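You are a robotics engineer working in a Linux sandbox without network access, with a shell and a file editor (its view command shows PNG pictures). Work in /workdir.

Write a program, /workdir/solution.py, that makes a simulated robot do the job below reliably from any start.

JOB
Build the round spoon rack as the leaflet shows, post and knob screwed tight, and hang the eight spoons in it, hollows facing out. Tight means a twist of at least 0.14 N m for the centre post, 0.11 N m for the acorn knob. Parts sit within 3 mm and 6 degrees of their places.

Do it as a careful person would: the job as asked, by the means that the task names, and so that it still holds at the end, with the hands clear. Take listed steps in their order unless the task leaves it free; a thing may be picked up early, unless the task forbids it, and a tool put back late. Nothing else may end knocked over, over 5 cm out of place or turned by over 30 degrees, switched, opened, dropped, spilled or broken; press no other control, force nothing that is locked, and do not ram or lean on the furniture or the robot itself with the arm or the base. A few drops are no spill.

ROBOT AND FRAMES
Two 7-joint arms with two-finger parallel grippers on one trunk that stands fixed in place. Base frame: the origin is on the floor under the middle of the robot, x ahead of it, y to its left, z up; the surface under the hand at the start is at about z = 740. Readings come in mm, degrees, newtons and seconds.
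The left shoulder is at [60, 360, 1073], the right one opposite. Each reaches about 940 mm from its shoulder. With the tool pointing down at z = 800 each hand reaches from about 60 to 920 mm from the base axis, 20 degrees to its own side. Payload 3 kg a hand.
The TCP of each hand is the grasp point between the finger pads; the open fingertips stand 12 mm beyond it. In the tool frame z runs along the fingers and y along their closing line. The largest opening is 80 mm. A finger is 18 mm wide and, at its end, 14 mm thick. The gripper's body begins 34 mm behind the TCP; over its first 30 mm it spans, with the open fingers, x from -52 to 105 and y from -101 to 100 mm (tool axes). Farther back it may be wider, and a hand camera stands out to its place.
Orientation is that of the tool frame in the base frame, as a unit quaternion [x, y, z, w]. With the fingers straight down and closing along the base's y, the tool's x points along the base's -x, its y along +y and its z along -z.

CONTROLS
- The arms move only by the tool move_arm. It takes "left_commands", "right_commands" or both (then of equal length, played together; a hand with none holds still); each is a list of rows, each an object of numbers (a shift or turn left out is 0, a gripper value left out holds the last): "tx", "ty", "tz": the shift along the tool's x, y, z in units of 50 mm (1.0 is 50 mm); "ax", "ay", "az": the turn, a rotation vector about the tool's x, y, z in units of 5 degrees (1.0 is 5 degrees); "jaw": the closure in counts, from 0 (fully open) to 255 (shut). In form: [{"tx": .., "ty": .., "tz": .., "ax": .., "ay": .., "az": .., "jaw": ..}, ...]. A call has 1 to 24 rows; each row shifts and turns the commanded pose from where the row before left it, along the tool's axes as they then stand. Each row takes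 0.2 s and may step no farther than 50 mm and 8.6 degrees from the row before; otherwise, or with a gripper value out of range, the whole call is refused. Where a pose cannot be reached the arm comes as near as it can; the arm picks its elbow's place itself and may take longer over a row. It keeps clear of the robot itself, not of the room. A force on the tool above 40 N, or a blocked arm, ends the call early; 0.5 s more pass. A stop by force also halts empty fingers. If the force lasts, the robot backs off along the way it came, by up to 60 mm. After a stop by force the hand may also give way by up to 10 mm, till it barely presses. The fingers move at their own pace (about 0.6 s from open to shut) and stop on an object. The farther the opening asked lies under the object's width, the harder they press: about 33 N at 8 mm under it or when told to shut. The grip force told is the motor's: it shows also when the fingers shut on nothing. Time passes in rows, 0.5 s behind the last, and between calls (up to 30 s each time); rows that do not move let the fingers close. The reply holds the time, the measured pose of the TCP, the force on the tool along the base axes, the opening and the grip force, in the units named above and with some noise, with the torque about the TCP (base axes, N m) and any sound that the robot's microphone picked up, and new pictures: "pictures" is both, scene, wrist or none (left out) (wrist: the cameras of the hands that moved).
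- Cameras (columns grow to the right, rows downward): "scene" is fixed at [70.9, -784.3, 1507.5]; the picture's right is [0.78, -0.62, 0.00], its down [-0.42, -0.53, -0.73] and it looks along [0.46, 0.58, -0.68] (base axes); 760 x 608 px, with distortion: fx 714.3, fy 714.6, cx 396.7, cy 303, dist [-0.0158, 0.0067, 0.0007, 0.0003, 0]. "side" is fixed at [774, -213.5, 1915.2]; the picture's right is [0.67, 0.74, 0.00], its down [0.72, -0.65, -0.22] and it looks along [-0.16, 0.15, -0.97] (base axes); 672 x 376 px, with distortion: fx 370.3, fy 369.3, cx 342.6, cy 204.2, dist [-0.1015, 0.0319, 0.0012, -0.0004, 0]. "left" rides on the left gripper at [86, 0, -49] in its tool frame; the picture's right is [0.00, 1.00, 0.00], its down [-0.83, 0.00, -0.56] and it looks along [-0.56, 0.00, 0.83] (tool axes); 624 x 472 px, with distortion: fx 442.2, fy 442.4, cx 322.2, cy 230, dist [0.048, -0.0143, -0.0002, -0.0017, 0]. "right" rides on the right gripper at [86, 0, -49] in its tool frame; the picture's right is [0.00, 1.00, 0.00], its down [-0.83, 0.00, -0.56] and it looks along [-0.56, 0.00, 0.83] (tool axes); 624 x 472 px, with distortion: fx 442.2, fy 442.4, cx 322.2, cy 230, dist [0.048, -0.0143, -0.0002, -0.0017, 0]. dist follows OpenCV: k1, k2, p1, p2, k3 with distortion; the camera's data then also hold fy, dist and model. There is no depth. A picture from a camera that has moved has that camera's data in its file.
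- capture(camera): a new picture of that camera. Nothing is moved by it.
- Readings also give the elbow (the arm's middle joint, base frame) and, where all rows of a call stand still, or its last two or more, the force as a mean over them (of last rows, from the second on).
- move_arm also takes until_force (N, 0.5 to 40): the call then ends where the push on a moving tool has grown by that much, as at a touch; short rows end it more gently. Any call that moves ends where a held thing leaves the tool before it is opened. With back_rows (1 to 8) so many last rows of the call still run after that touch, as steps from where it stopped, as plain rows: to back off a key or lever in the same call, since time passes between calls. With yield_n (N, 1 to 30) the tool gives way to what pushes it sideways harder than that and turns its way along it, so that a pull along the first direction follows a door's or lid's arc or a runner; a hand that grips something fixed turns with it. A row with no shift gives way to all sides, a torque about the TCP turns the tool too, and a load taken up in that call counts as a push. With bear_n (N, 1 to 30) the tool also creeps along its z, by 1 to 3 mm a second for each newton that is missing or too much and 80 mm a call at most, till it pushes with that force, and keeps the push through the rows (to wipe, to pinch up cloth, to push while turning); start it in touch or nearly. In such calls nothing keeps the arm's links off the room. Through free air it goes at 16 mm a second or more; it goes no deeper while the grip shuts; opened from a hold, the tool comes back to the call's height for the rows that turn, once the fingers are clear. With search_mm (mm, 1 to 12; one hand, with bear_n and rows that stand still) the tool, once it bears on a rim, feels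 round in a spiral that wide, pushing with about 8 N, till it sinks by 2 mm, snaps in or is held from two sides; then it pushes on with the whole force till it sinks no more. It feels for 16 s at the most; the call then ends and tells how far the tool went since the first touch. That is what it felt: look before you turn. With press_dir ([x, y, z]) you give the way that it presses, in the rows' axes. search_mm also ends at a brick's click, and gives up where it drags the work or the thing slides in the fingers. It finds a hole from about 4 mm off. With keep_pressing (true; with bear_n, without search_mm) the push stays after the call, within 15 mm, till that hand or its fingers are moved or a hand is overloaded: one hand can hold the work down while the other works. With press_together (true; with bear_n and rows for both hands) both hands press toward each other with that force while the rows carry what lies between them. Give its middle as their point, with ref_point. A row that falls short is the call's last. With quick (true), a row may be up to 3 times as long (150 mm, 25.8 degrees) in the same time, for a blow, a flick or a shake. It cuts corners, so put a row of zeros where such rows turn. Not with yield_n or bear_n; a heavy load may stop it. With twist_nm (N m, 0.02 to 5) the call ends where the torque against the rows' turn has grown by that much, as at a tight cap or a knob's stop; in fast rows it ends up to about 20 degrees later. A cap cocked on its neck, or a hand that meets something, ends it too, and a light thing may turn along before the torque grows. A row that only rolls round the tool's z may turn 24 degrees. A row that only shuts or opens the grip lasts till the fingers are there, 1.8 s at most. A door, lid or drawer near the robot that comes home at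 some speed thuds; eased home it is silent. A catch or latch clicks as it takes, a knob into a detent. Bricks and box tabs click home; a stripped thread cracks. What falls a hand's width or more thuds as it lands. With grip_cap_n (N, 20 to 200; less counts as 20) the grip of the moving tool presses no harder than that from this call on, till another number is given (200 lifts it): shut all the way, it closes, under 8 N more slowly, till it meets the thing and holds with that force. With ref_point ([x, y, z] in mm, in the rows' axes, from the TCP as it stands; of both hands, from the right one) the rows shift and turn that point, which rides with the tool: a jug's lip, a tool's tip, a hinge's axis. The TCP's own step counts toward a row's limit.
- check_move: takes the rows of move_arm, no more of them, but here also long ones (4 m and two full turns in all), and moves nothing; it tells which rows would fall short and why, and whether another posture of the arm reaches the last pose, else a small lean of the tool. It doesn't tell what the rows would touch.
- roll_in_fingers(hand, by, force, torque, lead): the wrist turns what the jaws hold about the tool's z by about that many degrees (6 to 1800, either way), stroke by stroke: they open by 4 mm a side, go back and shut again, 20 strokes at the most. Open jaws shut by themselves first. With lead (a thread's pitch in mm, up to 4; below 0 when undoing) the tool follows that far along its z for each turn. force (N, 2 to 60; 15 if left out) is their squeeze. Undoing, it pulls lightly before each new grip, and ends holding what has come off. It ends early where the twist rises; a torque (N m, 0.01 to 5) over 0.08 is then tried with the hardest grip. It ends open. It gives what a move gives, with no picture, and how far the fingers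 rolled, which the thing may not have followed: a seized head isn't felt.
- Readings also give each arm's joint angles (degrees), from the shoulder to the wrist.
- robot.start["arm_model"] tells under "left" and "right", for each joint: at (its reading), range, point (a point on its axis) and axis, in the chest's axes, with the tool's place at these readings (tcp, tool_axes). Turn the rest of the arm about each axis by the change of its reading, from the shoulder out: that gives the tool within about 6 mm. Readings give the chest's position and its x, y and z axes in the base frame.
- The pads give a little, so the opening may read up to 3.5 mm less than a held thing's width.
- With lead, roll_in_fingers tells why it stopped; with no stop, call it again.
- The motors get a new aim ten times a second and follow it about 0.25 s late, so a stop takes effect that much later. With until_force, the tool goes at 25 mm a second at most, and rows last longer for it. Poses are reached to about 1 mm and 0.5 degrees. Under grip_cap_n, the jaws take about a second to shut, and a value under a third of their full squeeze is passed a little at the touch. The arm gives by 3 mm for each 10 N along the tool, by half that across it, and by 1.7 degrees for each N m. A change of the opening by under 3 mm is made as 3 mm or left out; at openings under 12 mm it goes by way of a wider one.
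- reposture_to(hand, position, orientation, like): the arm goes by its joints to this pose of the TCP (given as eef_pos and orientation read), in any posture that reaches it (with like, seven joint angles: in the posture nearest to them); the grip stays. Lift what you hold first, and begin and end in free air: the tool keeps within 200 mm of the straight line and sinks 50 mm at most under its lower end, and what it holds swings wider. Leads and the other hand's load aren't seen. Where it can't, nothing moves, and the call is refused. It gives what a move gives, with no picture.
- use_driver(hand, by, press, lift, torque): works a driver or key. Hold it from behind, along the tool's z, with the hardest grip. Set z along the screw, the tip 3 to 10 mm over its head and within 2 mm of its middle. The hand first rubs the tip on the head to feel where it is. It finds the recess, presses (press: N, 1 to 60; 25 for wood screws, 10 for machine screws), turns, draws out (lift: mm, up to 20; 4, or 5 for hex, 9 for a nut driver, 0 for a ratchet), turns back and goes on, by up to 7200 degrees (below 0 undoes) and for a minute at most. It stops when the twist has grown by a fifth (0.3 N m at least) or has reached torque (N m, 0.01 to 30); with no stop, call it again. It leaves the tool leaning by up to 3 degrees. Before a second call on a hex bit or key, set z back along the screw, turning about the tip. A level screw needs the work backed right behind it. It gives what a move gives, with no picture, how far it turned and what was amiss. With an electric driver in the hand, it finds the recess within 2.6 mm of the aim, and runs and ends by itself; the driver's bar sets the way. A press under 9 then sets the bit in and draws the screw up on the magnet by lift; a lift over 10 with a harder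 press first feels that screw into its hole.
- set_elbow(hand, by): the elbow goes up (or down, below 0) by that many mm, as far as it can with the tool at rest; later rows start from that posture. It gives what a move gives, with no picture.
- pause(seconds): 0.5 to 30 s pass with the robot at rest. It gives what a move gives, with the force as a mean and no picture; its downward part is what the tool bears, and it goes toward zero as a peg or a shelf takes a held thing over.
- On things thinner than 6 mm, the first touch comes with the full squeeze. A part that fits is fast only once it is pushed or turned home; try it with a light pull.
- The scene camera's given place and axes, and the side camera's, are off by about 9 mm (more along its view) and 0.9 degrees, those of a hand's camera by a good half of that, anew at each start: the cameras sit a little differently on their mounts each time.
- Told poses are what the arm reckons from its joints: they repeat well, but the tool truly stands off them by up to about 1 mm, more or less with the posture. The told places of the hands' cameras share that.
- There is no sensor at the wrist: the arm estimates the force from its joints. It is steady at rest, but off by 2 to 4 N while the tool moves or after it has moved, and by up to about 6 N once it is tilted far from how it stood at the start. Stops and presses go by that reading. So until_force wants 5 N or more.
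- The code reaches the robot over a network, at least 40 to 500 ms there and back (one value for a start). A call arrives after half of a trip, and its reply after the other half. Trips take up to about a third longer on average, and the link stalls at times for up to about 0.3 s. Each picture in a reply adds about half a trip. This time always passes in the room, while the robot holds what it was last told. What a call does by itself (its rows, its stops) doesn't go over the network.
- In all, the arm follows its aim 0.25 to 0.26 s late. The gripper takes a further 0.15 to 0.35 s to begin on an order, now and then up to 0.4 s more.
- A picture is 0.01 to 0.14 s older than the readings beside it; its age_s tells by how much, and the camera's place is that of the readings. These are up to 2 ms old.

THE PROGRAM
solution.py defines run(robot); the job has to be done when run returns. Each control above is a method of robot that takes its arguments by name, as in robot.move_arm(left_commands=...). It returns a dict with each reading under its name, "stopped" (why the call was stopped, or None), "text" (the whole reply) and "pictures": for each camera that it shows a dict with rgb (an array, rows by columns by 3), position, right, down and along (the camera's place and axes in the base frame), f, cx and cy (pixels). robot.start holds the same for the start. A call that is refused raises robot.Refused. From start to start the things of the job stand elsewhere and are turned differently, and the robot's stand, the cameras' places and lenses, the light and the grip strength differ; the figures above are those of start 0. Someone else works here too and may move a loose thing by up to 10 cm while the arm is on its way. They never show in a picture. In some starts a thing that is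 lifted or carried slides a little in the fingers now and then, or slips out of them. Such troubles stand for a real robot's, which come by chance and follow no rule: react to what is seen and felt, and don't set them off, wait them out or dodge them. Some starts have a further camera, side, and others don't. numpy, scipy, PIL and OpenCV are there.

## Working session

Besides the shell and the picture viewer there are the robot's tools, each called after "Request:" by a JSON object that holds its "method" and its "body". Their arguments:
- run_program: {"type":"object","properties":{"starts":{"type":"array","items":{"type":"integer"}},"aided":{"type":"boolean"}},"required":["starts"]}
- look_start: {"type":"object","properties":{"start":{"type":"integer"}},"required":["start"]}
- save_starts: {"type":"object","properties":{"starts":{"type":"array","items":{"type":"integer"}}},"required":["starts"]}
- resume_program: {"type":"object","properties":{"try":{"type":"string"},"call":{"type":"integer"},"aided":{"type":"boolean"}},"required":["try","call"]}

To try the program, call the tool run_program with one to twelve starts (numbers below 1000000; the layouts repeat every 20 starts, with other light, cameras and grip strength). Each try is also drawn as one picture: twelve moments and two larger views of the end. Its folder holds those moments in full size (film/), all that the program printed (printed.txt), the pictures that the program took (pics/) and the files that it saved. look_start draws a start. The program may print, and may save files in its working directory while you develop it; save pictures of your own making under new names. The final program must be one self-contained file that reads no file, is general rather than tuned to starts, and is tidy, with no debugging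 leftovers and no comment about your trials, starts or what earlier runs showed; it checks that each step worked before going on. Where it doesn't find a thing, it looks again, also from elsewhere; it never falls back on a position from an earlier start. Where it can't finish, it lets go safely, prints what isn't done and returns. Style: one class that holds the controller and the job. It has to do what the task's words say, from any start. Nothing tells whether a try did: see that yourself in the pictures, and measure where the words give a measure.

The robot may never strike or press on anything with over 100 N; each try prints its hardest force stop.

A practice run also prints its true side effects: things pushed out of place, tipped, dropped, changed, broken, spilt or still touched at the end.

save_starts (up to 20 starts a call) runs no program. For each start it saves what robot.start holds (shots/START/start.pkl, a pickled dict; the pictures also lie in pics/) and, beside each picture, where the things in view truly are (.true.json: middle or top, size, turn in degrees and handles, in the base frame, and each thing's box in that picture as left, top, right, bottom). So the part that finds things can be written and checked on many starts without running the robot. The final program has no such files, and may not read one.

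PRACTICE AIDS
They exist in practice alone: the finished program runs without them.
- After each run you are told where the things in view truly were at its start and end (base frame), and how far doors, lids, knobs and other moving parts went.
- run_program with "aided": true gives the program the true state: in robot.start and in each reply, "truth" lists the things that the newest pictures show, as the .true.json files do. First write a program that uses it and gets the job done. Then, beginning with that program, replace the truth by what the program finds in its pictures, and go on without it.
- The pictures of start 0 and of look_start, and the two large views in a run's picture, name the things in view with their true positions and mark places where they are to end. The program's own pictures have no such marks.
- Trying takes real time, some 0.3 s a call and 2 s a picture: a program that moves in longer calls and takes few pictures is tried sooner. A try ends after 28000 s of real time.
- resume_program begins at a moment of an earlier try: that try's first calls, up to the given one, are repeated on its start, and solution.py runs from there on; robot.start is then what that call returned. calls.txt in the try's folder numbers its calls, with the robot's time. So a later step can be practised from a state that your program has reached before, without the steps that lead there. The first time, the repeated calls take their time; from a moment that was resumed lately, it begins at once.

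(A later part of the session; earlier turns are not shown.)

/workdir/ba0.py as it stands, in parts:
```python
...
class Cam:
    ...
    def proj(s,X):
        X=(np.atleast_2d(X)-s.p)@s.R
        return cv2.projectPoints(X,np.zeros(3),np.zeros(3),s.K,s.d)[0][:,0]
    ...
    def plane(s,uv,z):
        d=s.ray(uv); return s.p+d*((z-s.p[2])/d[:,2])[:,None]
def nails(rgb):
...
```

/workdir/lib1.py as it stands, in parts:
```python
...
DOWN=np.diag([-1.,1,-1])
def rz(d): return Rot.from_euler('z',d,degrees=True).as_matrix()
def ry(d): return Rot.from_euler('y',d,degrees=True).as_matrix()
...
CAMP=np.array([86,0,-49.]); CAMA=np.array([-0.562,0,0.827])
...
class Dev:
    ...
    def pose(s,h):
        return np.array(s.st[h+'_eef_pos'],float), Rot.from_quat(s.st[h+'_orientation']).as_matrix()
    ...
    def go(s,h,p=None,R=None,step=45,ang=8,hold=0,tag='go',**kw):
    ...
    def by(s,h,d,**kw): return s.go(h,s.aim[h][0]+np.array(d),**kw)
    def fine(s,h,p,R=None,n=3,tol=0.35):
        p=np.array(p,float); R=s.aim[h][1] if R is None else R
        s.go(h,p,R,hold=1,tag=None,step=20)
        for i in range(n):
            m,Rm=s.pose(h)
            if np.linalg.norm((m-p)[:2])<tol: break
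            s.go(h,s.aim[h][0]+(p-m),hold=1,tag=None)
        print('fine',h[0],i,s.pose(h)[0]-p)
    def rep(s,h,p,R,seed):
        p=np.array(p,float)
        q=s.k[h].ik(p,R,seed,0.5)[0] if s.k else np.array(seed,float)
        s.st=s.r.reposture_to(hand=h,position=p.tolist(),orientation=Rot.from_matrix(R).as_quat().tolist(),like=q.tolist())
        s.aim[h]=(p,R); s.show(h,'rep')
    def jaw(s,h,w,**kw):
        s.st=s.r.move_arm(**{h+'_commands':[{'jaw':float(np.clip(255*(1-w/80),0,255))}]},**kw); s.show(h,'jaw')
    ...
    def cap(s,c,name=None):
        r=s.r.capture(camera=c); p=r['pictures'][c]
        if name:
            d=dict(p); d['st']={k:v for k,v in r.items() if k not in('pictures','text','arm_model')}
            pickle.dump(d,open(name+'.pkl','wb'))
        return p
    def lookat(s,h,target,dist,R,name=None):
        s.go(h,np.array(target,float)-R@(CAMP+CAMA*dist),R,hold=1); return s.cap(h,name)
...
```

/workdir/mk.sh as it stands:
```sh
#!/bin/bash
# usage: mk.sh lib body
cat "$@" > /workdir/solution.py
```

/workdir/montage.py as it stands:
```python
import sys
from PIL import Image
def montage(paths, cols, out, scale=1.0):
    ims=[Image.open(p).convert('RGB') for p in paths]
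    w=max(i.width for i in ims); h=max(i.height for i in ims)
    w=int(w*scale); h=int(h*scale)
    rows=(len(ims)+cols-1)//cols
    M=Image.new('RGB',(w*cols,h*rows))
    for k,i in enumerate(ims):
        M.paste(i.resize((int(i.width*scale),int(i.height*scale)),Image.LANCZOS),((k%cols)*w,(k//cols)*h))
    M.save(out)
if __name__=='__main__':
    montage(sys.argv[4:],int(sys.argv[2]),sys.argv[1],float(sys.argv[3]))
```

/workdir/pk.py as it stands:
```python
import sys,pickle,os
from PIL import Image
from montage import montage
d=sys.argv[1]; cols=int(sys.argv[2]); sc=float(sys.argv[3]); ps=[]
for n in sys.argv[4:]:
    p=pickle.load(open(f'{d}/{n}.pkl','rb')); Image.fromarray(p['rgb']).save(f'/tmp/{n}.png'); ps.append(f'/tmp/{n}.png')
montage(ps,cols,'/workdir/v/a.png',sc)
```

View /workdir/v/a.png

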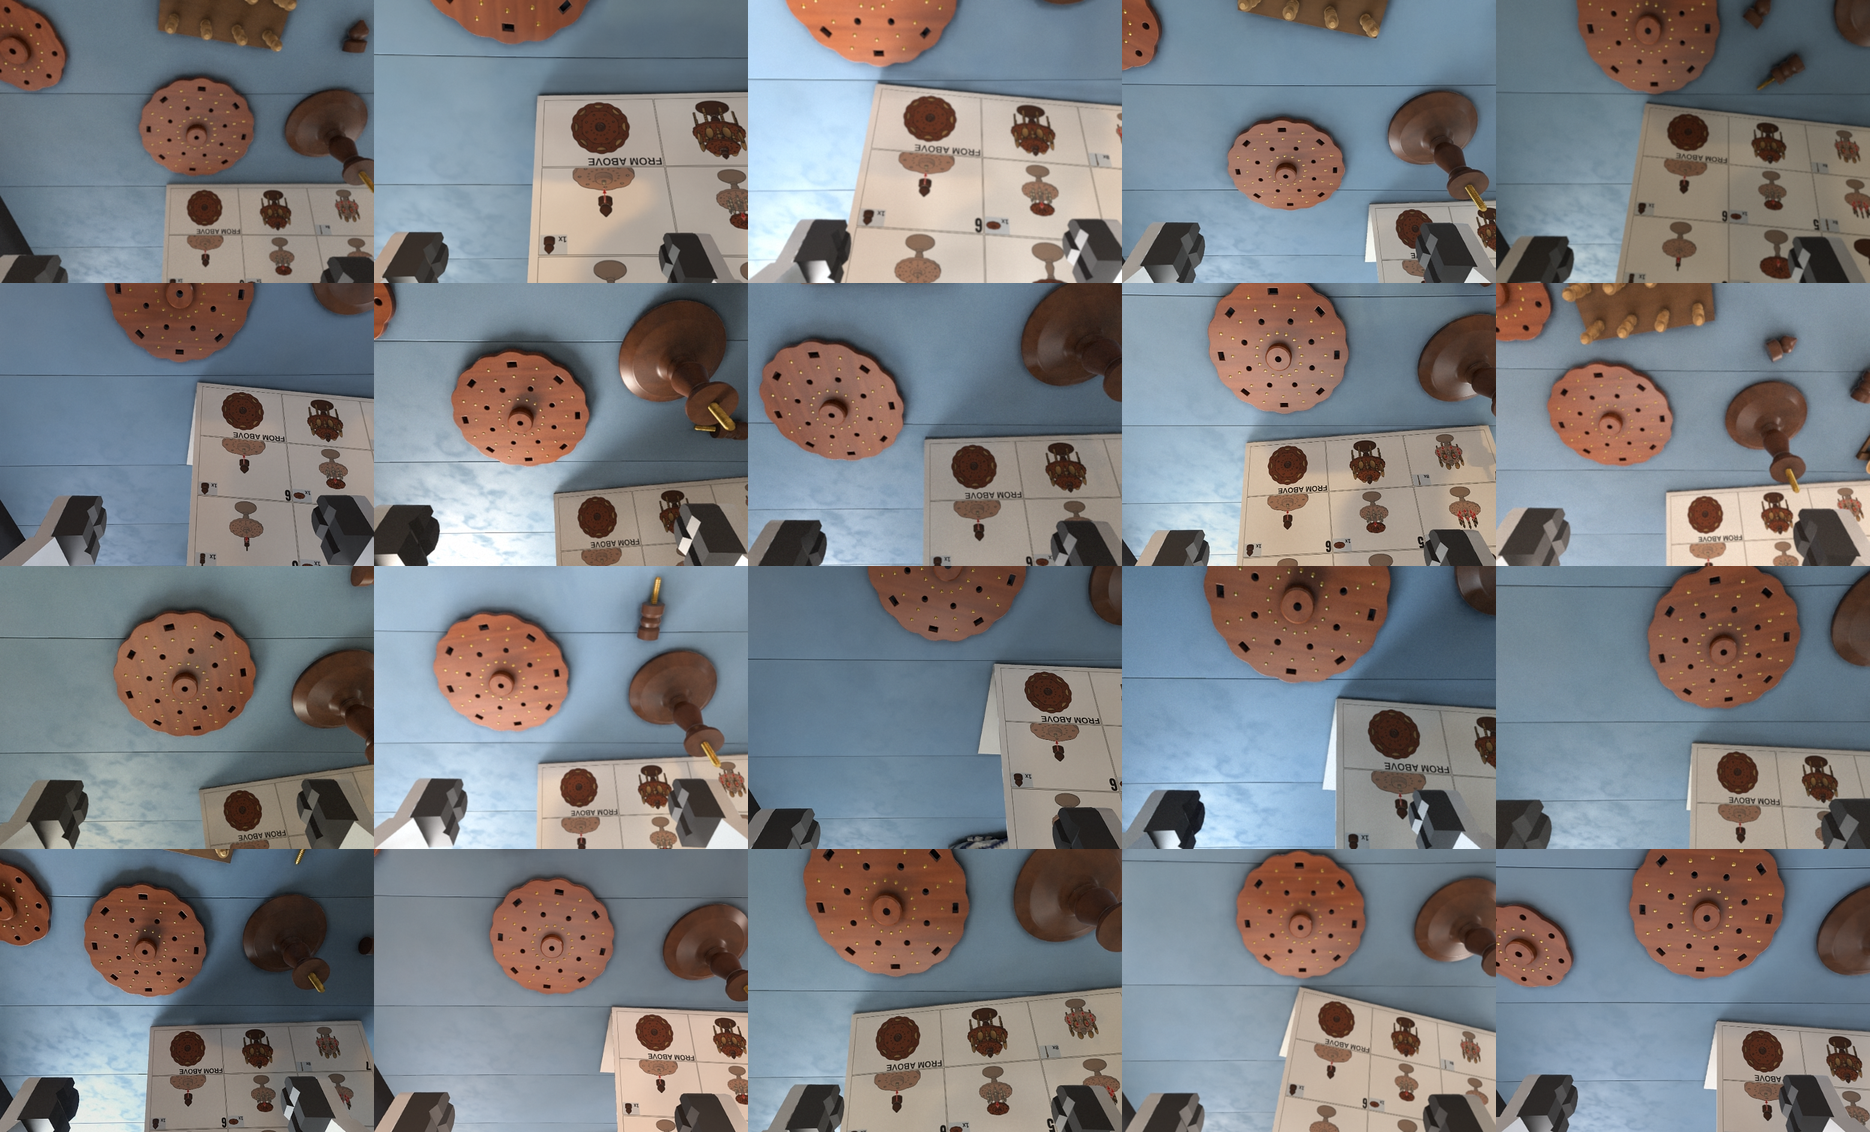

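```bash
cd /workdir; cat > lib2.py <<'E'
from scipy.optimize import least_squares
from scipy import ndimage as ni
E
sed -n '/^class Cam/,/^if __name__/p' ba0.py | sed '$d' >> lib2.py; cat >> lib2.py <<'E'
D0={'right':np.r_[2.02,-1.39,15.85,np.radians([0.116,-0.984,0.32])],'left':np.r_[2.69,-1.22,6.38,np.radians([-0.3,-0.29,0.31])]}
def ring(r,n,a0): a=np.radians(a0+np.arange(n)*360/n); return np.c_[r*np.cos(a),r*np.sin(a),np.zeros(n)]
NAILS=np.r_[ring(32,16,0),ring(66,16,0),ring(82,8,22.5)]
def fitwheel(pic,c,yaw,M=NAILS,h='right'):
    cam=Cam(pic,D0[h]); N=nails(pic['rgb'])[0][:,:2]; x=np.r_[c,yaw].astype(float)
    for thr in (5,3,1.5):
        Y=cam.plane(N,x[2]); X=M@rz(x[3]).T+x[:3]; dd=np.linalg.norm(Y[:,None]-X[None],axis=2); ok=dd.min(1)<thr; i=dd.argmin(1)[ok]
        s=least_squares(lambda x:(cam.proj(M[i]@rz(x[3]).T+x[:3])-N[ok]).ravel(),x,loss='soft_l1'); x=s.x
    print('wheel',x.round(2).tolist(),ok.sum(),np.sqrt((s.fun**2).mean()).round(2)); return x
E
cat > e6.py <<'E'
def run(robot):
    d=Dev(robot); L,R='left','right'
    d.by(R,[0,0,70],tag=None); d.rep(R,[650,-95,1020],DOWN,[15,20,10,110,0,50,20])
    x=fitwheel(d.cap(R,'w'),[692,-95,877],-113)
    o=np.array([509.5,-276.1,0]); B=rz(-99)
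    S=[o+B@[a,b,0] for b in(22,-22) for a in(-63,-21,21,63)]; print(np.round(S))
    az=[(x[3]+22.5+45*k)%360 for k in range(8)]; az.sort(); print(az)
    for k,a in enumerate([az[3],az[4]]):
        Rg=rz(-9)@DOWN; s=S[k]
        d.go(R,[s[0],s[1],1000],Rg,tag=None); d.jaw(R,26); d.go(R,[s[0],s[1],850],tag=None); d.cap(R,f's{k}a'); d.fine(R,[s[0],s[1],812]); d.jaw(R,0); d.cap(R,f's{k}b')
        d.by(R,[0,0,30],step=10); d.by(R,[0,0,170],tag=None); d.cap(R,f's{k}c')
        t=x[:3]+rz(a)@[50,0,0]; Ri=rz(a+180)@DOWN
        d.go(R,[t[0],t[1],1012],Ri,tag=None); d.fine(R,[t[0],t[1],877+66+4]); d.cap(R,f's{k}d')
        d.by(R,[0,0,-20],step=2,until_force=6); d.cap(R,f's{k}e'); d.jaw(R,26); d.by(R,[0,0,70],tag=None); d.cap(R,f's{k}f')
    # picture of a spindle from the side
    s=S[2]; d.go(R,[s[0],s[1],1000],Rg,tag=None); d.go(R,[s[0],s[1],812],tag=None); d.jaw(R,0); d.by(R,[0,0,150],tag=None)
    H=np.array([500,0,980.]); d.go(R,H,rz(80)@DOWN)
    HL=rz(-100)@ry(-60)@DOWN; d.rep(L,H+[0,0,-35]-HL@(CAMP+CAMA*190)+[0,0,0],rz(-100)@ry(-100)@DOWN,[-44,57,66,137,88,39,-171]) if False else None
    HL=rz(-100)@ry(-124)@DOWN; d.rep(L,H+[0,0,-30]-HL@(CAMP+CAMA*170),HL,[-44,57,66,137,88,39,-171]) if False else None
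    HL=rz(-100)@ry(-90)@DOWN; d.rep(L,H+[0,0,20]-HL[:,2]*130,HL,[-44,57,66,137,88,39,-171]); d.cap(L,'side')
E
./mk.sh lib1.py lib2.py e6.py
```

```text
(no output)
```

Request:
{"method": "resume_program", "body": {"try": "runs/007_start0", "call": 85}}

```text
start 0: the program ran to its end; ended at 260 s after 55 calls; force stops 0; side effects: rack spindle7 is still touched; picture: runs/010_start0/film.png
truly, at the start (base frame, mm): spoon rack foot middle [692.0, -95.0, 819.0], turned 74.0 degrees; large spoon wheel middle [703.0, -312.0, 753.0], turned -96.0 degrees; small crown wheel middle [563.0, -565.0, 751.0], turned 16.0 degrees; boxwood spindle middle [498.0, -210.0, 784.0], turned -99.0 degrees; boxwood spindle middle [491.0, -252.0, 784.0], turned -99.0 degrees; boxwood spindle middle [484.0, -293.0, 784.0], turned -99.0 degrees; boxwood spindle middle [478.0, -335.0, 784.0], turned -99.0 degrees; boxwood spindle middle [541.0, -218.0, 784.0], turned -99.0 degrees; boxwood spindle middle [535.0, -259.0, 784.0], turned -99.0 degrees; boxwood spindle middle [528.0, -300.0, 784.0], turned -99.0 degrees; boxwood spindle middle [521.0, -342.0, 784.0], turned -99.0 degrees; boxwood spoon middle [529.0, 280.0, 756.0], turned -81.0 degrees; boxwood spoon middle [538.0, 223.0, 756.0], turned -81.0 degrees; boxwood spoon middle [547.0, 165.0, 756.0], turned -81.0 degrees; boxwood spoon middle [555.0, 108.0, 756.0], turned -81.0 degrees; boxwood spoon middle [853.0, 296.0, 756.0], turned -127.0 degrees
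truly, at the end (base frame, mm): spoon rack foot middle [692.0, -95.0, 819.0], turned 55.0 degrees; large spoon wheel middle [692.0, -95.0, 878.0], turned -113.0 degrees; small crown wheel middle [563.0, -565.0, 751.0], turned 16.0 degrees; boxwood spindle middle [498.0, -211.0, 784.0], turned -99.0 degrees; boxwood spindle middle [491.0, -252.0, 784.0], turned -99.0 degrees; boxwood spindle middle [484.0, -293.0, 784.0], turned -99.0 degrees; boxwood spindle middle [478.0, -335.0, 784.0], turned -99.0 degrees; boxwood spindle middle [642.0, -94.0, 911.0], turned -91.0 degrees; boxwood spindle middle [657.0, -129.0, 912.0], turned -46.0 degrees; boxwood spindle middle [499.0, -1.0, 951.0], turned -10.0 degrees; boxwood spindle middle [521.0, -342.0, 784.0], turned -99.0 degrees; boxwood spoon middle [529.0, 280.0, 756.0], turned -81.0 degrees; boxwood spoon middle [538.0, 223.0, 756.0], turned -81.0 degrees; boxwood spoon middle [547.0, 165.0, 756.0], turned -81.0 degrees; boxwood spoon middle [555.0, 108.0, 756.0], turned -81.0 degrees; boxwood spoon middle [853.0, 296.0, 756.0], turned -127.0 degrees
64(89.609365199703), np.float64(134.609365199703), np.float64(179.609365199703), np.float64(224.609365199703), np.float64(269.609365199703), np.float64(314.609365199703), np.float64(359.609365199703)]
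jaw r [ 541.6 -217.4  999.9] e [ 0.5 -0.1 -0.1] 0.2 F [0.9, 2.9, -0.6] T [-0.02, 0.07, 0.13] w 26.1 0.1 q [ 12  -3   4 133   0  50  26] t 204.0
fine r 2 [-0.6 -0.2  0.1]
jaw r [ 540.6 -217.5  812.1] e [-0.   0.2  0.3] 0.2 F [-0.4, 0.3, 0.6] T [0.19, 0.05, 0.18] w 11.8 32.6 q [ 13  20   3 137  -3  23  28] t 211.3
go r [ 541.  -217.5  841.7] e [ 0.4  0.2 -0.1] 0.2 F [-0.1, 1.6, -2.7] T [-0.03, -0.16, -0.06] w 11.8 33.0 q [ 13  16   4 137  -3  27  28] t 212.7
fine r 0 [0.  0.1 0.4]
go r [642.2 -93.7 940.2] e [ 0.6 -0.3 13.2] 0.2 F [-1.2, 0.4, -1.3] T [0.19, -0.21, 0.2] w 11.8 32.8 q [ 17  24   8 106  -4  50  28] t 221.1 stopped in row 6 (right hand): the force on the tool changed by as much as was asked; the commanded pose now lies on the row's line, as far along as the tool got
jaw r [641.9 -93.6 941.3] e [-0.3  0.1  1.1] 0.0 F [-1.5, 1.4, -0.5] T [0.04, -0.14, 0.16] w 25.8 0.1 q [ 17  24   8 106  -4  50  28] t 222.6
jaw r [ 534.1 -258.4 1000.6] e [-0.4  0.4  0.6] 0.4 F [-1.0, 3.8, -0.9] T [-0.23, -0.25, 0.08] w 25.8 0.1 q [  9  -6   3 136   0  49  21] t 226.3
fine r 2 [-0.4  0.2  0.4]
jaw r [ 534.2 -258.7  812.4] e [-0.2 -0.6  1. ] 0.4 F [-0.5, 3.0, 0.1] T [-0.04, -0.07, 0.1] w 11.8 33.0 q [ 10  19   2 140  -3  22  23] t 233.5
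go r [ 534.1 -258.6  842.7] e [-0.3 -0.5  1.3] 0.4 F [-1.9, 3.2, -1.9] T [-0.11, -0.08, 0.2] w 11.8 33.0 q [  9  14   3 140  -2  26  23] t 235.0
fine r 2 [ 0.2 -0.4  1.1]
go r [ 656.7 -129.   940.2] e [ 0.2  0.4 13.8] 0.1 F [-0.3, 4.1, 2.2] T [-0.13, 0.0, 0.31] w 11.8 33.3 q [ 13  24   9 106  -5  50 -20] t 245.6 stopped in row 6 (right hand): the force on the tool changed by as much as was asked; the commanded pose now lies on the row's line, as far along as the tool got
jaw r [ 656.6 -129.   940.1] e [-0.1  0.  -0.1] 0.0 F [-0.4, 3.8, 2.0] T [-0.1, 0.02, 0.3] w 25.8 0.1 q [ 13  24   9 106  -5  50 -20] t 247.1
jaw r [ 527.8 -301.5  812.5] e [-0.1 -1.2  0.5] 0.2 F [-1.0, 2.9, 1.6] T [-0.1, -0.03, 0.23] w 11.8 33.2 q [  6  17   1 142  -1  21  17] t 253.5
go r [498.7  -0.8 979.4] e [-1.3 -0.8 -0.6] 0.0 F [-1.3, 1.2, 0.5] T [0.07, -0.12, 0.2] w 11.8 33.4 q [ 22  10  18 121  -4  50 -38] t 258.7
rep l [ 522.6  127.8 1000.5] e [ 0.  -0.2  0.5] 0.2 F [2.0, 2.2, 0.8] T [-0.29, 0.61, -0.3] w 49.8 0.0 q [ -53   31   59  131   68   73 -143] t 260.2
```

```bash
cd /workdir; python3 pk.py runs/010_start0 4 0.72 s0a s0b s0c s0d s0e s0f s1d side; head -16 runs/010_start0/printed.txt | cut -c1-140
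```

```text
rep r [ 650.   -95.1 1021. ] e [ 0.  -0.1  1. ] 0.3 F [-0.5, 2.3, -2.8] T [-0.16, -0.12, 0.03] w 41.1 0.0 q [ 17  20   8 100  -3  61  26] t 
wheel [691.56, -93.79, 877.07, -112.89] 31 0.23
[[ 541. -217.    0.]
 [ 535. -259.    0.]
 [ 528. -300.    0.]
 [ 521. -342.    0.]
 [ 498. -210.    0.]
 [ 491. -252.    0.]
 [ 484. -293.    0.]
 [ 478. -335.    0.]]
[np.float64(44.60936519970301), np.float64(89.609365199703), np.float64(134.609365199703), np.float64(179.609365199703), np.float64(224.6093
jaw r [ 541.6 -217.4  999.9] e [ 0.5 -0.1 -0.1] 0.2 F [0.9, 2.9, -0.6] T [-0.02, 0.07, 0.13] w 26.1 0.1 q [ 12  -3   4 133   0  50  26] t 20
fine r 2 [-0.6 -0.2  0.1]
jaw r [ 540.6 -217.5  812.1] e [-0.   0.2  0.3] 0.2 F [-0.4, 0.3, 0.6] T [0.19, 0.05, 0.18] w 11.8 32.6 q [ 13  20   3 137  -3  23  28] t 21
go r [ 541.  -217.5  841.7] e [ 0.4  0.2 -0.1] 0.2 F [-0.1, 1.6, -2.7] T [-0.03, -0.16, -0.06] w 11.8 33.0 q [ 13  16   4 137  -3  27  28] t
fine r 0 [0.  0.1 0.4]
```

View /workdir/v/a.png

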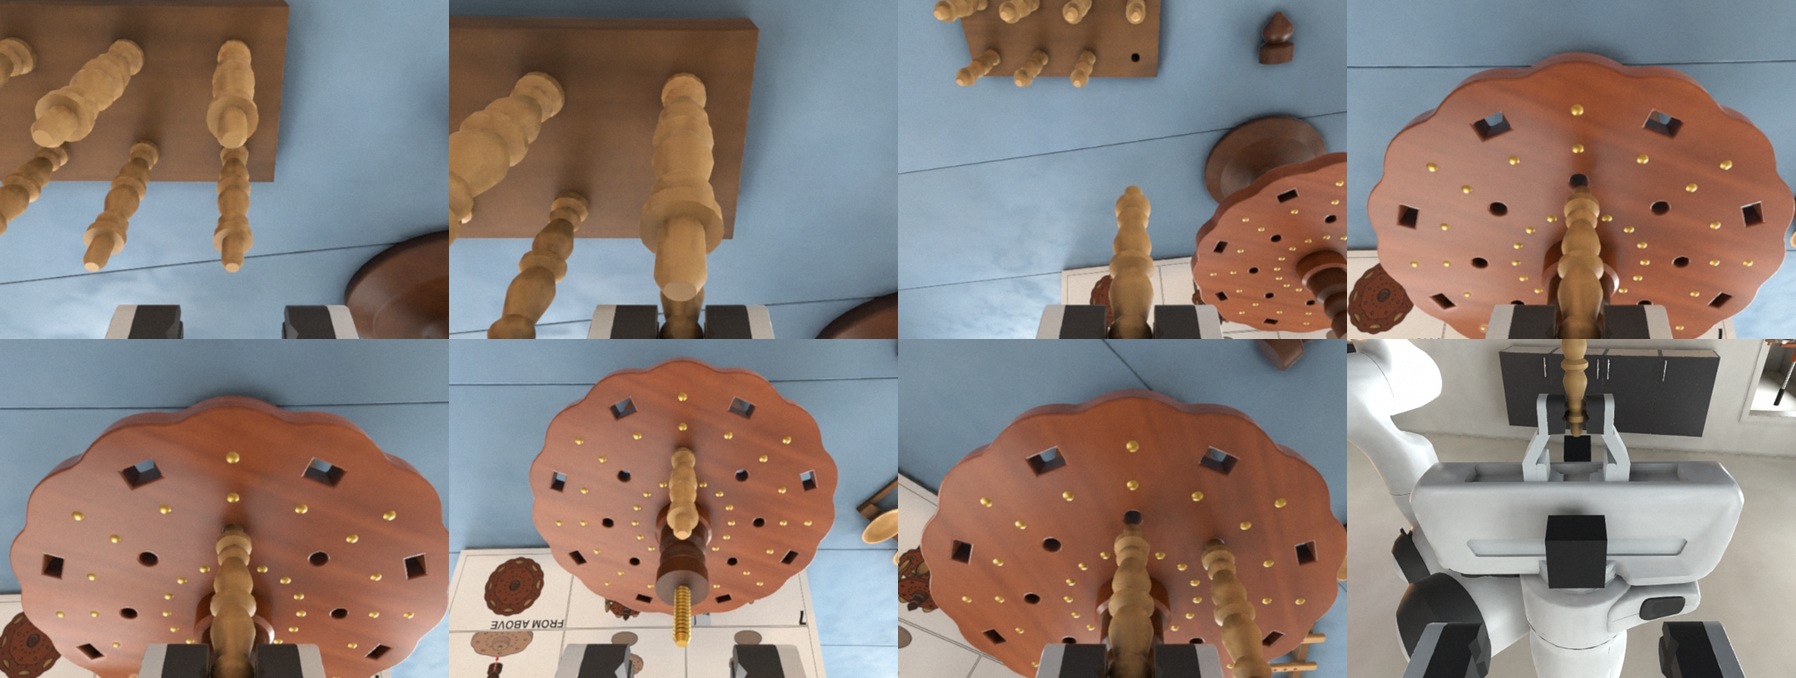

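```bash
cd /workdir; grep -n "245.6\|221.1" runs/010_start0/calls.txt; cat > e6.py <<'E'
def run(robot):
    d=Dev(robot); L,R='left','right'
    for i in range(12):
        r=d.by(R,[0,0,-1.2],hold=1,tag=None); print(d.aim[R][0][2].round(1),r['right_eef_pos'],r['right_contact_force'],r['right_width'],r['stopped'] or '',r.get('sound') or '')
        if r['right_contact_force'][2]>28: break
    d.by(R,[0,0,7],hold=1); d.cap(R,'e')
    d.jaw(R,26); d.by(R,[0,0,70],tag=None); d.cap(R,'f')
E
./mk.sh lib1.py lib2.py e6.py
```

```text
105:105 221.1 s move_arm
129:129 245.6 s move_arm
```

Request:
{"method": "resume_program", "body": {"try": "runs/010_start0", "call": 129}}

```text
start 0: the program ran to its end; ended at 262 s after 17 calls; force stops 0; side effects: none; picture: runs/011_start0/film.png
truly, at the start (base frame, mm): spoon rack foot middle [692.0, -95.0, 819.0], turned 74.0 degrees; large spoon wheel middle [703.0, -312.0, 753.0], turned -96.0 degrees; small crown wheel middle [563.0, -565.0, 751.0], turned 16.0 degrees; boxwood spindle middle [498.0, -210.0, 784.0], turned -99.0 degrees; boxwood spindle middle [491.0, -252.0, 784.0], turned -99.0 degrees; boxwood spindle middle [484.0, -293.0, 784.0], turned -99.0 degrees; boxwood spindle middle [478.0, -335.0, 784.0], turned -99.0 degrees; boxwood spindle middle [541.0, -218.0, 784.0], turned -99.0 degrees; boxwood spindle middle [535.0, -259.0, 784.0], turned -99.0 degrees; boxwood spindle middle [528.0, -300.0, 784.0], turned -99.0 degrees; boxwood spindle middle [521.0, -342.0, 784.0], turned -99.0 degrees; boxwood spoon middle [529.0, 280.0, 756.0], turned -81.0 degrees; boxwood spoon middle [538.0, 223.0, 756.0], turned -81.0 degrees; boxwood spoon middle [547.0, 165.0, 756.0], turned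 -81.0 degrees; boxwood spoon middle [555.0, 108.0, 756.0], turned -81.0 degrees; boxwood spoon middle [853.0, 296.0, 756.0], turned -127.0 degrees
truly, at the end (base frame, mm): spoon rack foot middle [692.0, -95.0, 819.0], turned 55.0 degrees; large spoon wheel middle [692.0, -95.0, 878.0], turned -113.0 degrees; small crown wheel middle [563.0, -565.0, 751.0], turned 16.0 degrees; boxwood spindle middle [498.0, -210.0, 784.0], turned -99.0 degrees; boxwood spindle middle [491.0, -252.0, 784.0], turned -99.0 degrees; boxwood spindle middle [484.0, -293.0, 784.0], turned -99.0 degrees; boxwood spindle middle [478.0, -335.0, 784.0], turned -99.0 degrees; boxwood spindle middle [642.0, -94.0, 911.0], turned -91.0 degrees; boxwood spindle middle [657.0, -129.0, 905.0], turned -46.0 degrees; boxwood spindle middle [528.0, -300.0, 784.0], turned -99.0 degrees; boxwood spindle middle [521.0, -342.0, 784.0], turned -99.0 degrees; boxwood spoon middle [529.0, 280.0, 756.0], turned -81.0 degrees; boxwood spoon middle [538.0, 223.0, 756.0], turned -81.0 degrees; boxwood spoon middle [547.0, 165.0, 756.0], turned -81.0 degrees; boxwood spoon middle [555.0, 108.0, 756.0], turned -81.0 degrees; boxwood spoon middle [853.0, 296.0, 756.0], turned -127.0 degrees
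938.9 [656.7, -129.2, 939.9] [-0.7, 3.8, 4.3] 11.8  
937.7 [656.7, -129.2, 939.8] [-1.2, 3.4, 6.5] 11.8  
936.5 [656.8, -129.1, 939.4] [-1.4, 3.2, 7.9] 11.8  
935.3 [656.7, -129.0, 938.4] [-0.9, 1.7, 7.9] 11.8  
934.1 [657.0, -128.8, 937.0] [-1.5, 2.2, 8.4] 11.8  
932.9 [656.6, -128.6, 934.6] [-1.6, 2.1, 6.4] 11.8  
931.7 [656.5, -128.8, 934.6] [-1.1, 3.1, 6.8] 11.8  
930.5 [656.7, -128.6, 934.4] [-3.0, 1.4, 9.4] 11.8  
929.3 [656.8, -128.9, 933.4] [-0.8, 3.4, 10.0] 11.8  
928.1 [656.7, -128.9, 933.2] [-1.1, 3.0, 11.1] 11.8  
926.9 [656.9, -128.9, 933.1] [-2.6, 2.4, 15.1] 11.8  
925.7 [656.9, -129.0, 933.1] [-3.3, 2.3, 16.9] 11.8  
go r [ 656.4 -128.9  933.2] e [-0.3  0.3  0.5] 0.1 F [-0.1, 2.6, 4.3] T [-0.24, -0.13, 0.16] w 11.8 33.2 q [ 13  25   9 106  -5  50 -20] t 259.1
jaw r [ 656.7 -129.   932.1] e [ 0.   0.2 -0.6] 0.2 F [-1.3, 3.1, 0.7] T [-0.16, -0.16, 0.2] w 25.8 0.0 q [ 13  25   9 106  -5  50 -20] t 260.6
```

```bash
cd /workdir; tail -1 runs/011_start0/calls.txt; cat > e7.py <<'E'
def run(robot):
    d=Dev(robot); L,R='left','right'
    d.show=lambda h,t,f=d.show: f(h,t) if t in('go','rep') else None
    x=np.array([691.56,-93.79,877.07,-112.89])
    # press the first one home with the fingertips
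    t=x[:3]+rz(179.6)@[50,0,0]; d.go(R,[t[0],t[1],1000],DOWN,tag=None); d.jaw(R,0); d.go(R,[t[0],t[1],966],tag=None); d.by(R,[0,0,-22],step=3,until_force=22); d.go(R,[t[0],t[1],1012],tag=None)
    o=np.array([509.5,-276.1,0]); B=rz(-99)
    S=[o+B@[a,b,0] for b in(22,-22) for a in(-63,-21,21,63)]
    for s,a,yaw in zip(S[2:],[134.6,269.6,314.6,359.6,44.6,89.6],[-45.4,89.6,134.6,179.6,205,-70]):
        Rg=rz(-9)@DOWN
        d.rep(R,[s[0],s[1],1010],Rg,[10,0,4,133,0,50,26]); d.jaw(R,24); d.go(R,[s[0],s[1],850],tag=None); d.fine(R,[s[0],s[1],812]); d.jaw(R,0)
        d.by(R,[0,0,30],step=10,tag=None); d.by(R,[0,0,200],tag=None)
        t=x[:3]+rz(a)@[50,0,0]; Ri=rz(yaw)@DOWN
        d.rep(R,[t[0],t[1],1050],Ri,[15,25,8,100,0,55,25-yaw]); d.go(R,[t[0],t[1],970],tag=None)
        x=fitwheel(d.cap(R),x[:3],x[3]); t=x[:3]+rz(a)@[50,0,0]
        d.fine(R,[t[0],t[1],877+66+4])
        d.by(R,[0,0,-24],step=2,until_force=20); d.by(R,[0,0,0.5],tag=None); d.jaw(R,24); d.by(R,[0,0,110],tag=None)
    d.rep(R,[650,-95,1050],DOWN,[15,20,10,110,0,50,20]); x=fitwheel(d.cap(R,'ring'),x[:3],x[3]); d.cap('scene','sc')
    d.go(R,[563,-565,1050],rz(-20)@DOWN,tag=None); d.jaw(R,55); d.lookat(R,[563,-565,750],170,rz(-20)@DOWN)
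    c=fitwheel(d.cap(R,'cr'),[563,-565,750],16,ring(32,16,0))
    d.go(R,[c[0],c[1],800],tag=None); d.fine(R,[c[0],c[1],763.5]); d.jaw(R,0); d.cap(R,'cr1'); print(d.pose(R)[0],d.st['right_width'])
    d.by(R,[0,0,280],tag=None); turn=(x[3]-c[3]+22.5)%45-22.5
    d.go(R,[x[0],x[1],1043],rz(-20+turn)@DOWN,tag=None); d.fine(R,[x[0],x[1],965+23.5+4]); d.cap(R,'cr2')
E
./mk.sh lib1.py lib2.py e7.py
```

```text
146 261.8 s capture
```

Request:
{"method": "resume_program", "body": {"try": "runs/011_start0", "call": 146}}

```text
start 0: the program ran to its end; ended at 450 s after 123 calls; force stops 0; side effects: rack crown is still touched; picture: runs/012_start0/film.png
truly, at the start (base frame, mm): spoon rack foot middle [692.0, -95.0, 819.0], turned 74.0 degrees; large spoon wheel middle [703.0, -312.0, 753.0], turned -96.0 degrees; small crown wheel middle [563.0, -565.0, 751.0], turned 16.0 degrees; boxwood spindle middle [498.0, -210.0, 784.0], turned -99.0 degrees; boxwood spindle middle [491.0, -252.0, 784.0], turned -99.0 degrees; boxwood spindle middle [484.0, -293.0, 784.0], turned -99.0 degrees; boxwood spindle middle [478.0, -335.0, 784.0], turned -99.0 degrees; boxwood spindle middle [541.0, -218.0, 784.0], turned -99.0 degrees; boxwood spindle middle [535.0, -259.0, 784.0], turned -99.0 degrees; boxwood spindle middle [528.0, -300.0, 784.0], turned -99.0 degrees; boxwood spindle middle [521.0, -342.0, 784.0], turned -99.0 degrees; boxwood spoon middle [529.0, 280.0, 756.0], turned -81.0 degrees; boxwood spoon middle [538.0, 223.0, 756.0], turned -81.0 degrees; boxwood spoon middle [547.0, 165.0, 756.0], turned -81.0 degrees; boxwood spoon middle [555.0, 108.0, 756.0], turned -81.0 degrees; boxwood spoon middle [853.0, 296.0, 756.0], turned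 -127.0 degrees
truly, at the end (base frame, mm): spoon rack foot middle [692.0, -95.0, 819.0], turned 55.0 degrees; large spoon wheel middle [692.0, -94.0, 878.0], turned -114.0 degrees; small crown wheel middle [692.0, -94.0, 980.0], turned 21.0 degrees; boxwood spindle middle [726.0, -130.0, 905.0], turned 44.0 degrees; boxwood spindle middle [742.0, -95.0, 905.0], turned 88.0 degrees; boxwood spindle middle [728.0, -59.0, 907.0], turned 114.0 degrees; boxwood spindle middle [693.0, -44.0, 905.0], turned -160.0 degrees; boxwood spindle middle [643.0, -93.0, 905.0], turned -91.0 degrees; boxwood spindle middle [657.0, -128.0, 905.0], turned -46.0 degrees; boxwood spindle middle [657.0, -58.0, 905.0], turned -135.0 degrees; boxwood spindle middle [691.0, -144.0, 905.0], turned -1.0 degrees; boxwood spoon middle [529.0, 280.0, 756.0], turned -81.0 degrees; boxwood spoon middle [538.0, 223.0, 756.0], turned -81.0 degrees; boxwood spoon middle [547.0, 165.0, 756.0], turned -81.0 degrees; boxwood spoon middle [555.0, 108.0, 756.0], turned -81.0 degrees; boxwood spoon middle [853.0, 296.0, 756.0], turned -127.0 degrees
q [ 13 -10   5 140   1  50  27] t 322.0
fine r 0 [0.1 0.3 0.6]
rep r [ 726.5 -129.3 1049.9] e [-0.1  0.2 -0.1] 0.4 F [-3.0, 1.5, -0.5] T [0.05, -0.37, 0.04] w 11.8 32.7 q [  12   30   10   80   -5   71 -112] t 333.9
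wheel [691.5, -94.4, 877.23, -113.79] 34 0.3
fine r 2 [-0.2  0.4  0. ]
go r [ 727.4 -129.8  933.2] e [ 1.   0.3 10.3] 0.4 F [-2.2, -0.6, 17.3] T [0.07, 0.02, 0.25] w 11.8 33.0 q [  11   36   10   88   -7   56 -112] t 342.6
rep r [ 490.9 -252.  1010.4] e [-0.2 -0.1  0.4] 0.2 F [-0.4, 1.6, 1.1] T [0.13, 0.16, 0.01] w 23.8 0.1 q [  8 -13   6 143   2  50  22] t 350.6
fine r 0 [0.1 0.2 0. ]
rep r [ 741.2  -94.7 1049.9] e [-0.3  0.1 -0.1] 0.4 F [-0.6, 1.7, 1.8] T [0.05, -0.18, 0.04] w 11.8 33.2 q [   4   38   26   70  -16   76 -150] t 363.1
wheel [691.35, -94.06, 877.15, -113.23] 34 0.35
fine r 0 [-0.1 -0.1 -0.1]
go r [742.  -94.  932.9] e [0.6 0.4 9.9] 0.3 F [-1.0, 1.6, 19.0] T [-0.17, -0.05, 0.19] w 11.8 33.0 q [   4   44   24   78  -19   62 -149] t 368.6
rep r [ 484.2 -293.2 1010. ] e [-0.3  0.2  0. ] 0.2 F [0.0, 2.2, 1.4] T [-0.13, 0.1, 0.01] w 23.8 0.0 q [  3 -16   6 146   2  50  16] t 377.1
fine r 1 [-0.1  0.2 -0.4]
rep r [ 727.1  -59.1 1050.2] e [ 0.1 -0.2  0.2] 0.4 F [-3.2, 1.8, -0.2] T [-0.08, -0.41, 0.2] w 12.0 33.0 q [  -8   47   53   68  -36   81 -164] t 391.0
wheel [691.38, -94.22, 877.13, -112.93] 26 0.67
fine r 0 [-0.1  0.  -0.1]
go r [728.1 -58.  933.5] e [ 1.1  1.1 10.5] 0.5 F [-1.3, 2.4, 18.4] T [-0.18, -0.17, 0.07] w 12.0 33.2 q [  -8   52   48   77  -40   68 -162] t 396.5
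rep r [ 477.4 -334.7 1010.3] e [-0.5  0.2  0.3] 0.4 F [-0.2, 1.6, 0.2] T [0.08, -0.15, 0.01] w 24.0 0.0 q [  1 -18   3 148   1  50  12] t 405.2
fine r 0 [-0.2 -0.2  0.3]
rep r [ 692.   -43.8 1050.6] e [0.3 0.4 0.6] 0.1 F [-1.0, 2.9, 1.0] T [-0.12, -0.07, 0.06] w 11.8 33.2 q [ 68  46 -63  77  41  80  76] t 416.2
wheel [691.26, -93.71, 876.45, -112.89] 27 0.9
fine r 1 [0.1 0.3 0. ]
go r [692.8 -43.1 932.6] e [0.8 0.5 9.9] 0.4 F [-4.2, 2.5, 19.4] T [-0.05, 0.03, 0.16] w 11.8 32.9 q [ 68  53 -57  85  46  68  73] t 422.8
rep r [ 650.1  -94.4 1050.9] e [0.1 0.6 0.9] 0.3 F [-1.0, 2.5, -2.5] T [-0.13, 0.03, 0.02] w 23.8 0.1 q [16 18  9 97 -3 65 26] t 429.2
wheel [691.59, -93.87, 876.88, -113.91] 32 0.32
go r [ 553.4 -561.5  841.2] e [-0.6  0.2 -0.4] 0.2 F [-0.2, 1.9, -0.6] T [0.14, -0.05, -0.01] w 54.7 0.0 q [-11  20 -11 131   8  30  -8] t 435.6
wheel [563.43, -564.63, 749.97, 15.47] 16 0.11
fine r 0 [ 0.2 -0.1  0.1]
[ 563.5 -564.7  763.7] 35.0
fine r 2 [-0.2  0.4 -0.3]
```

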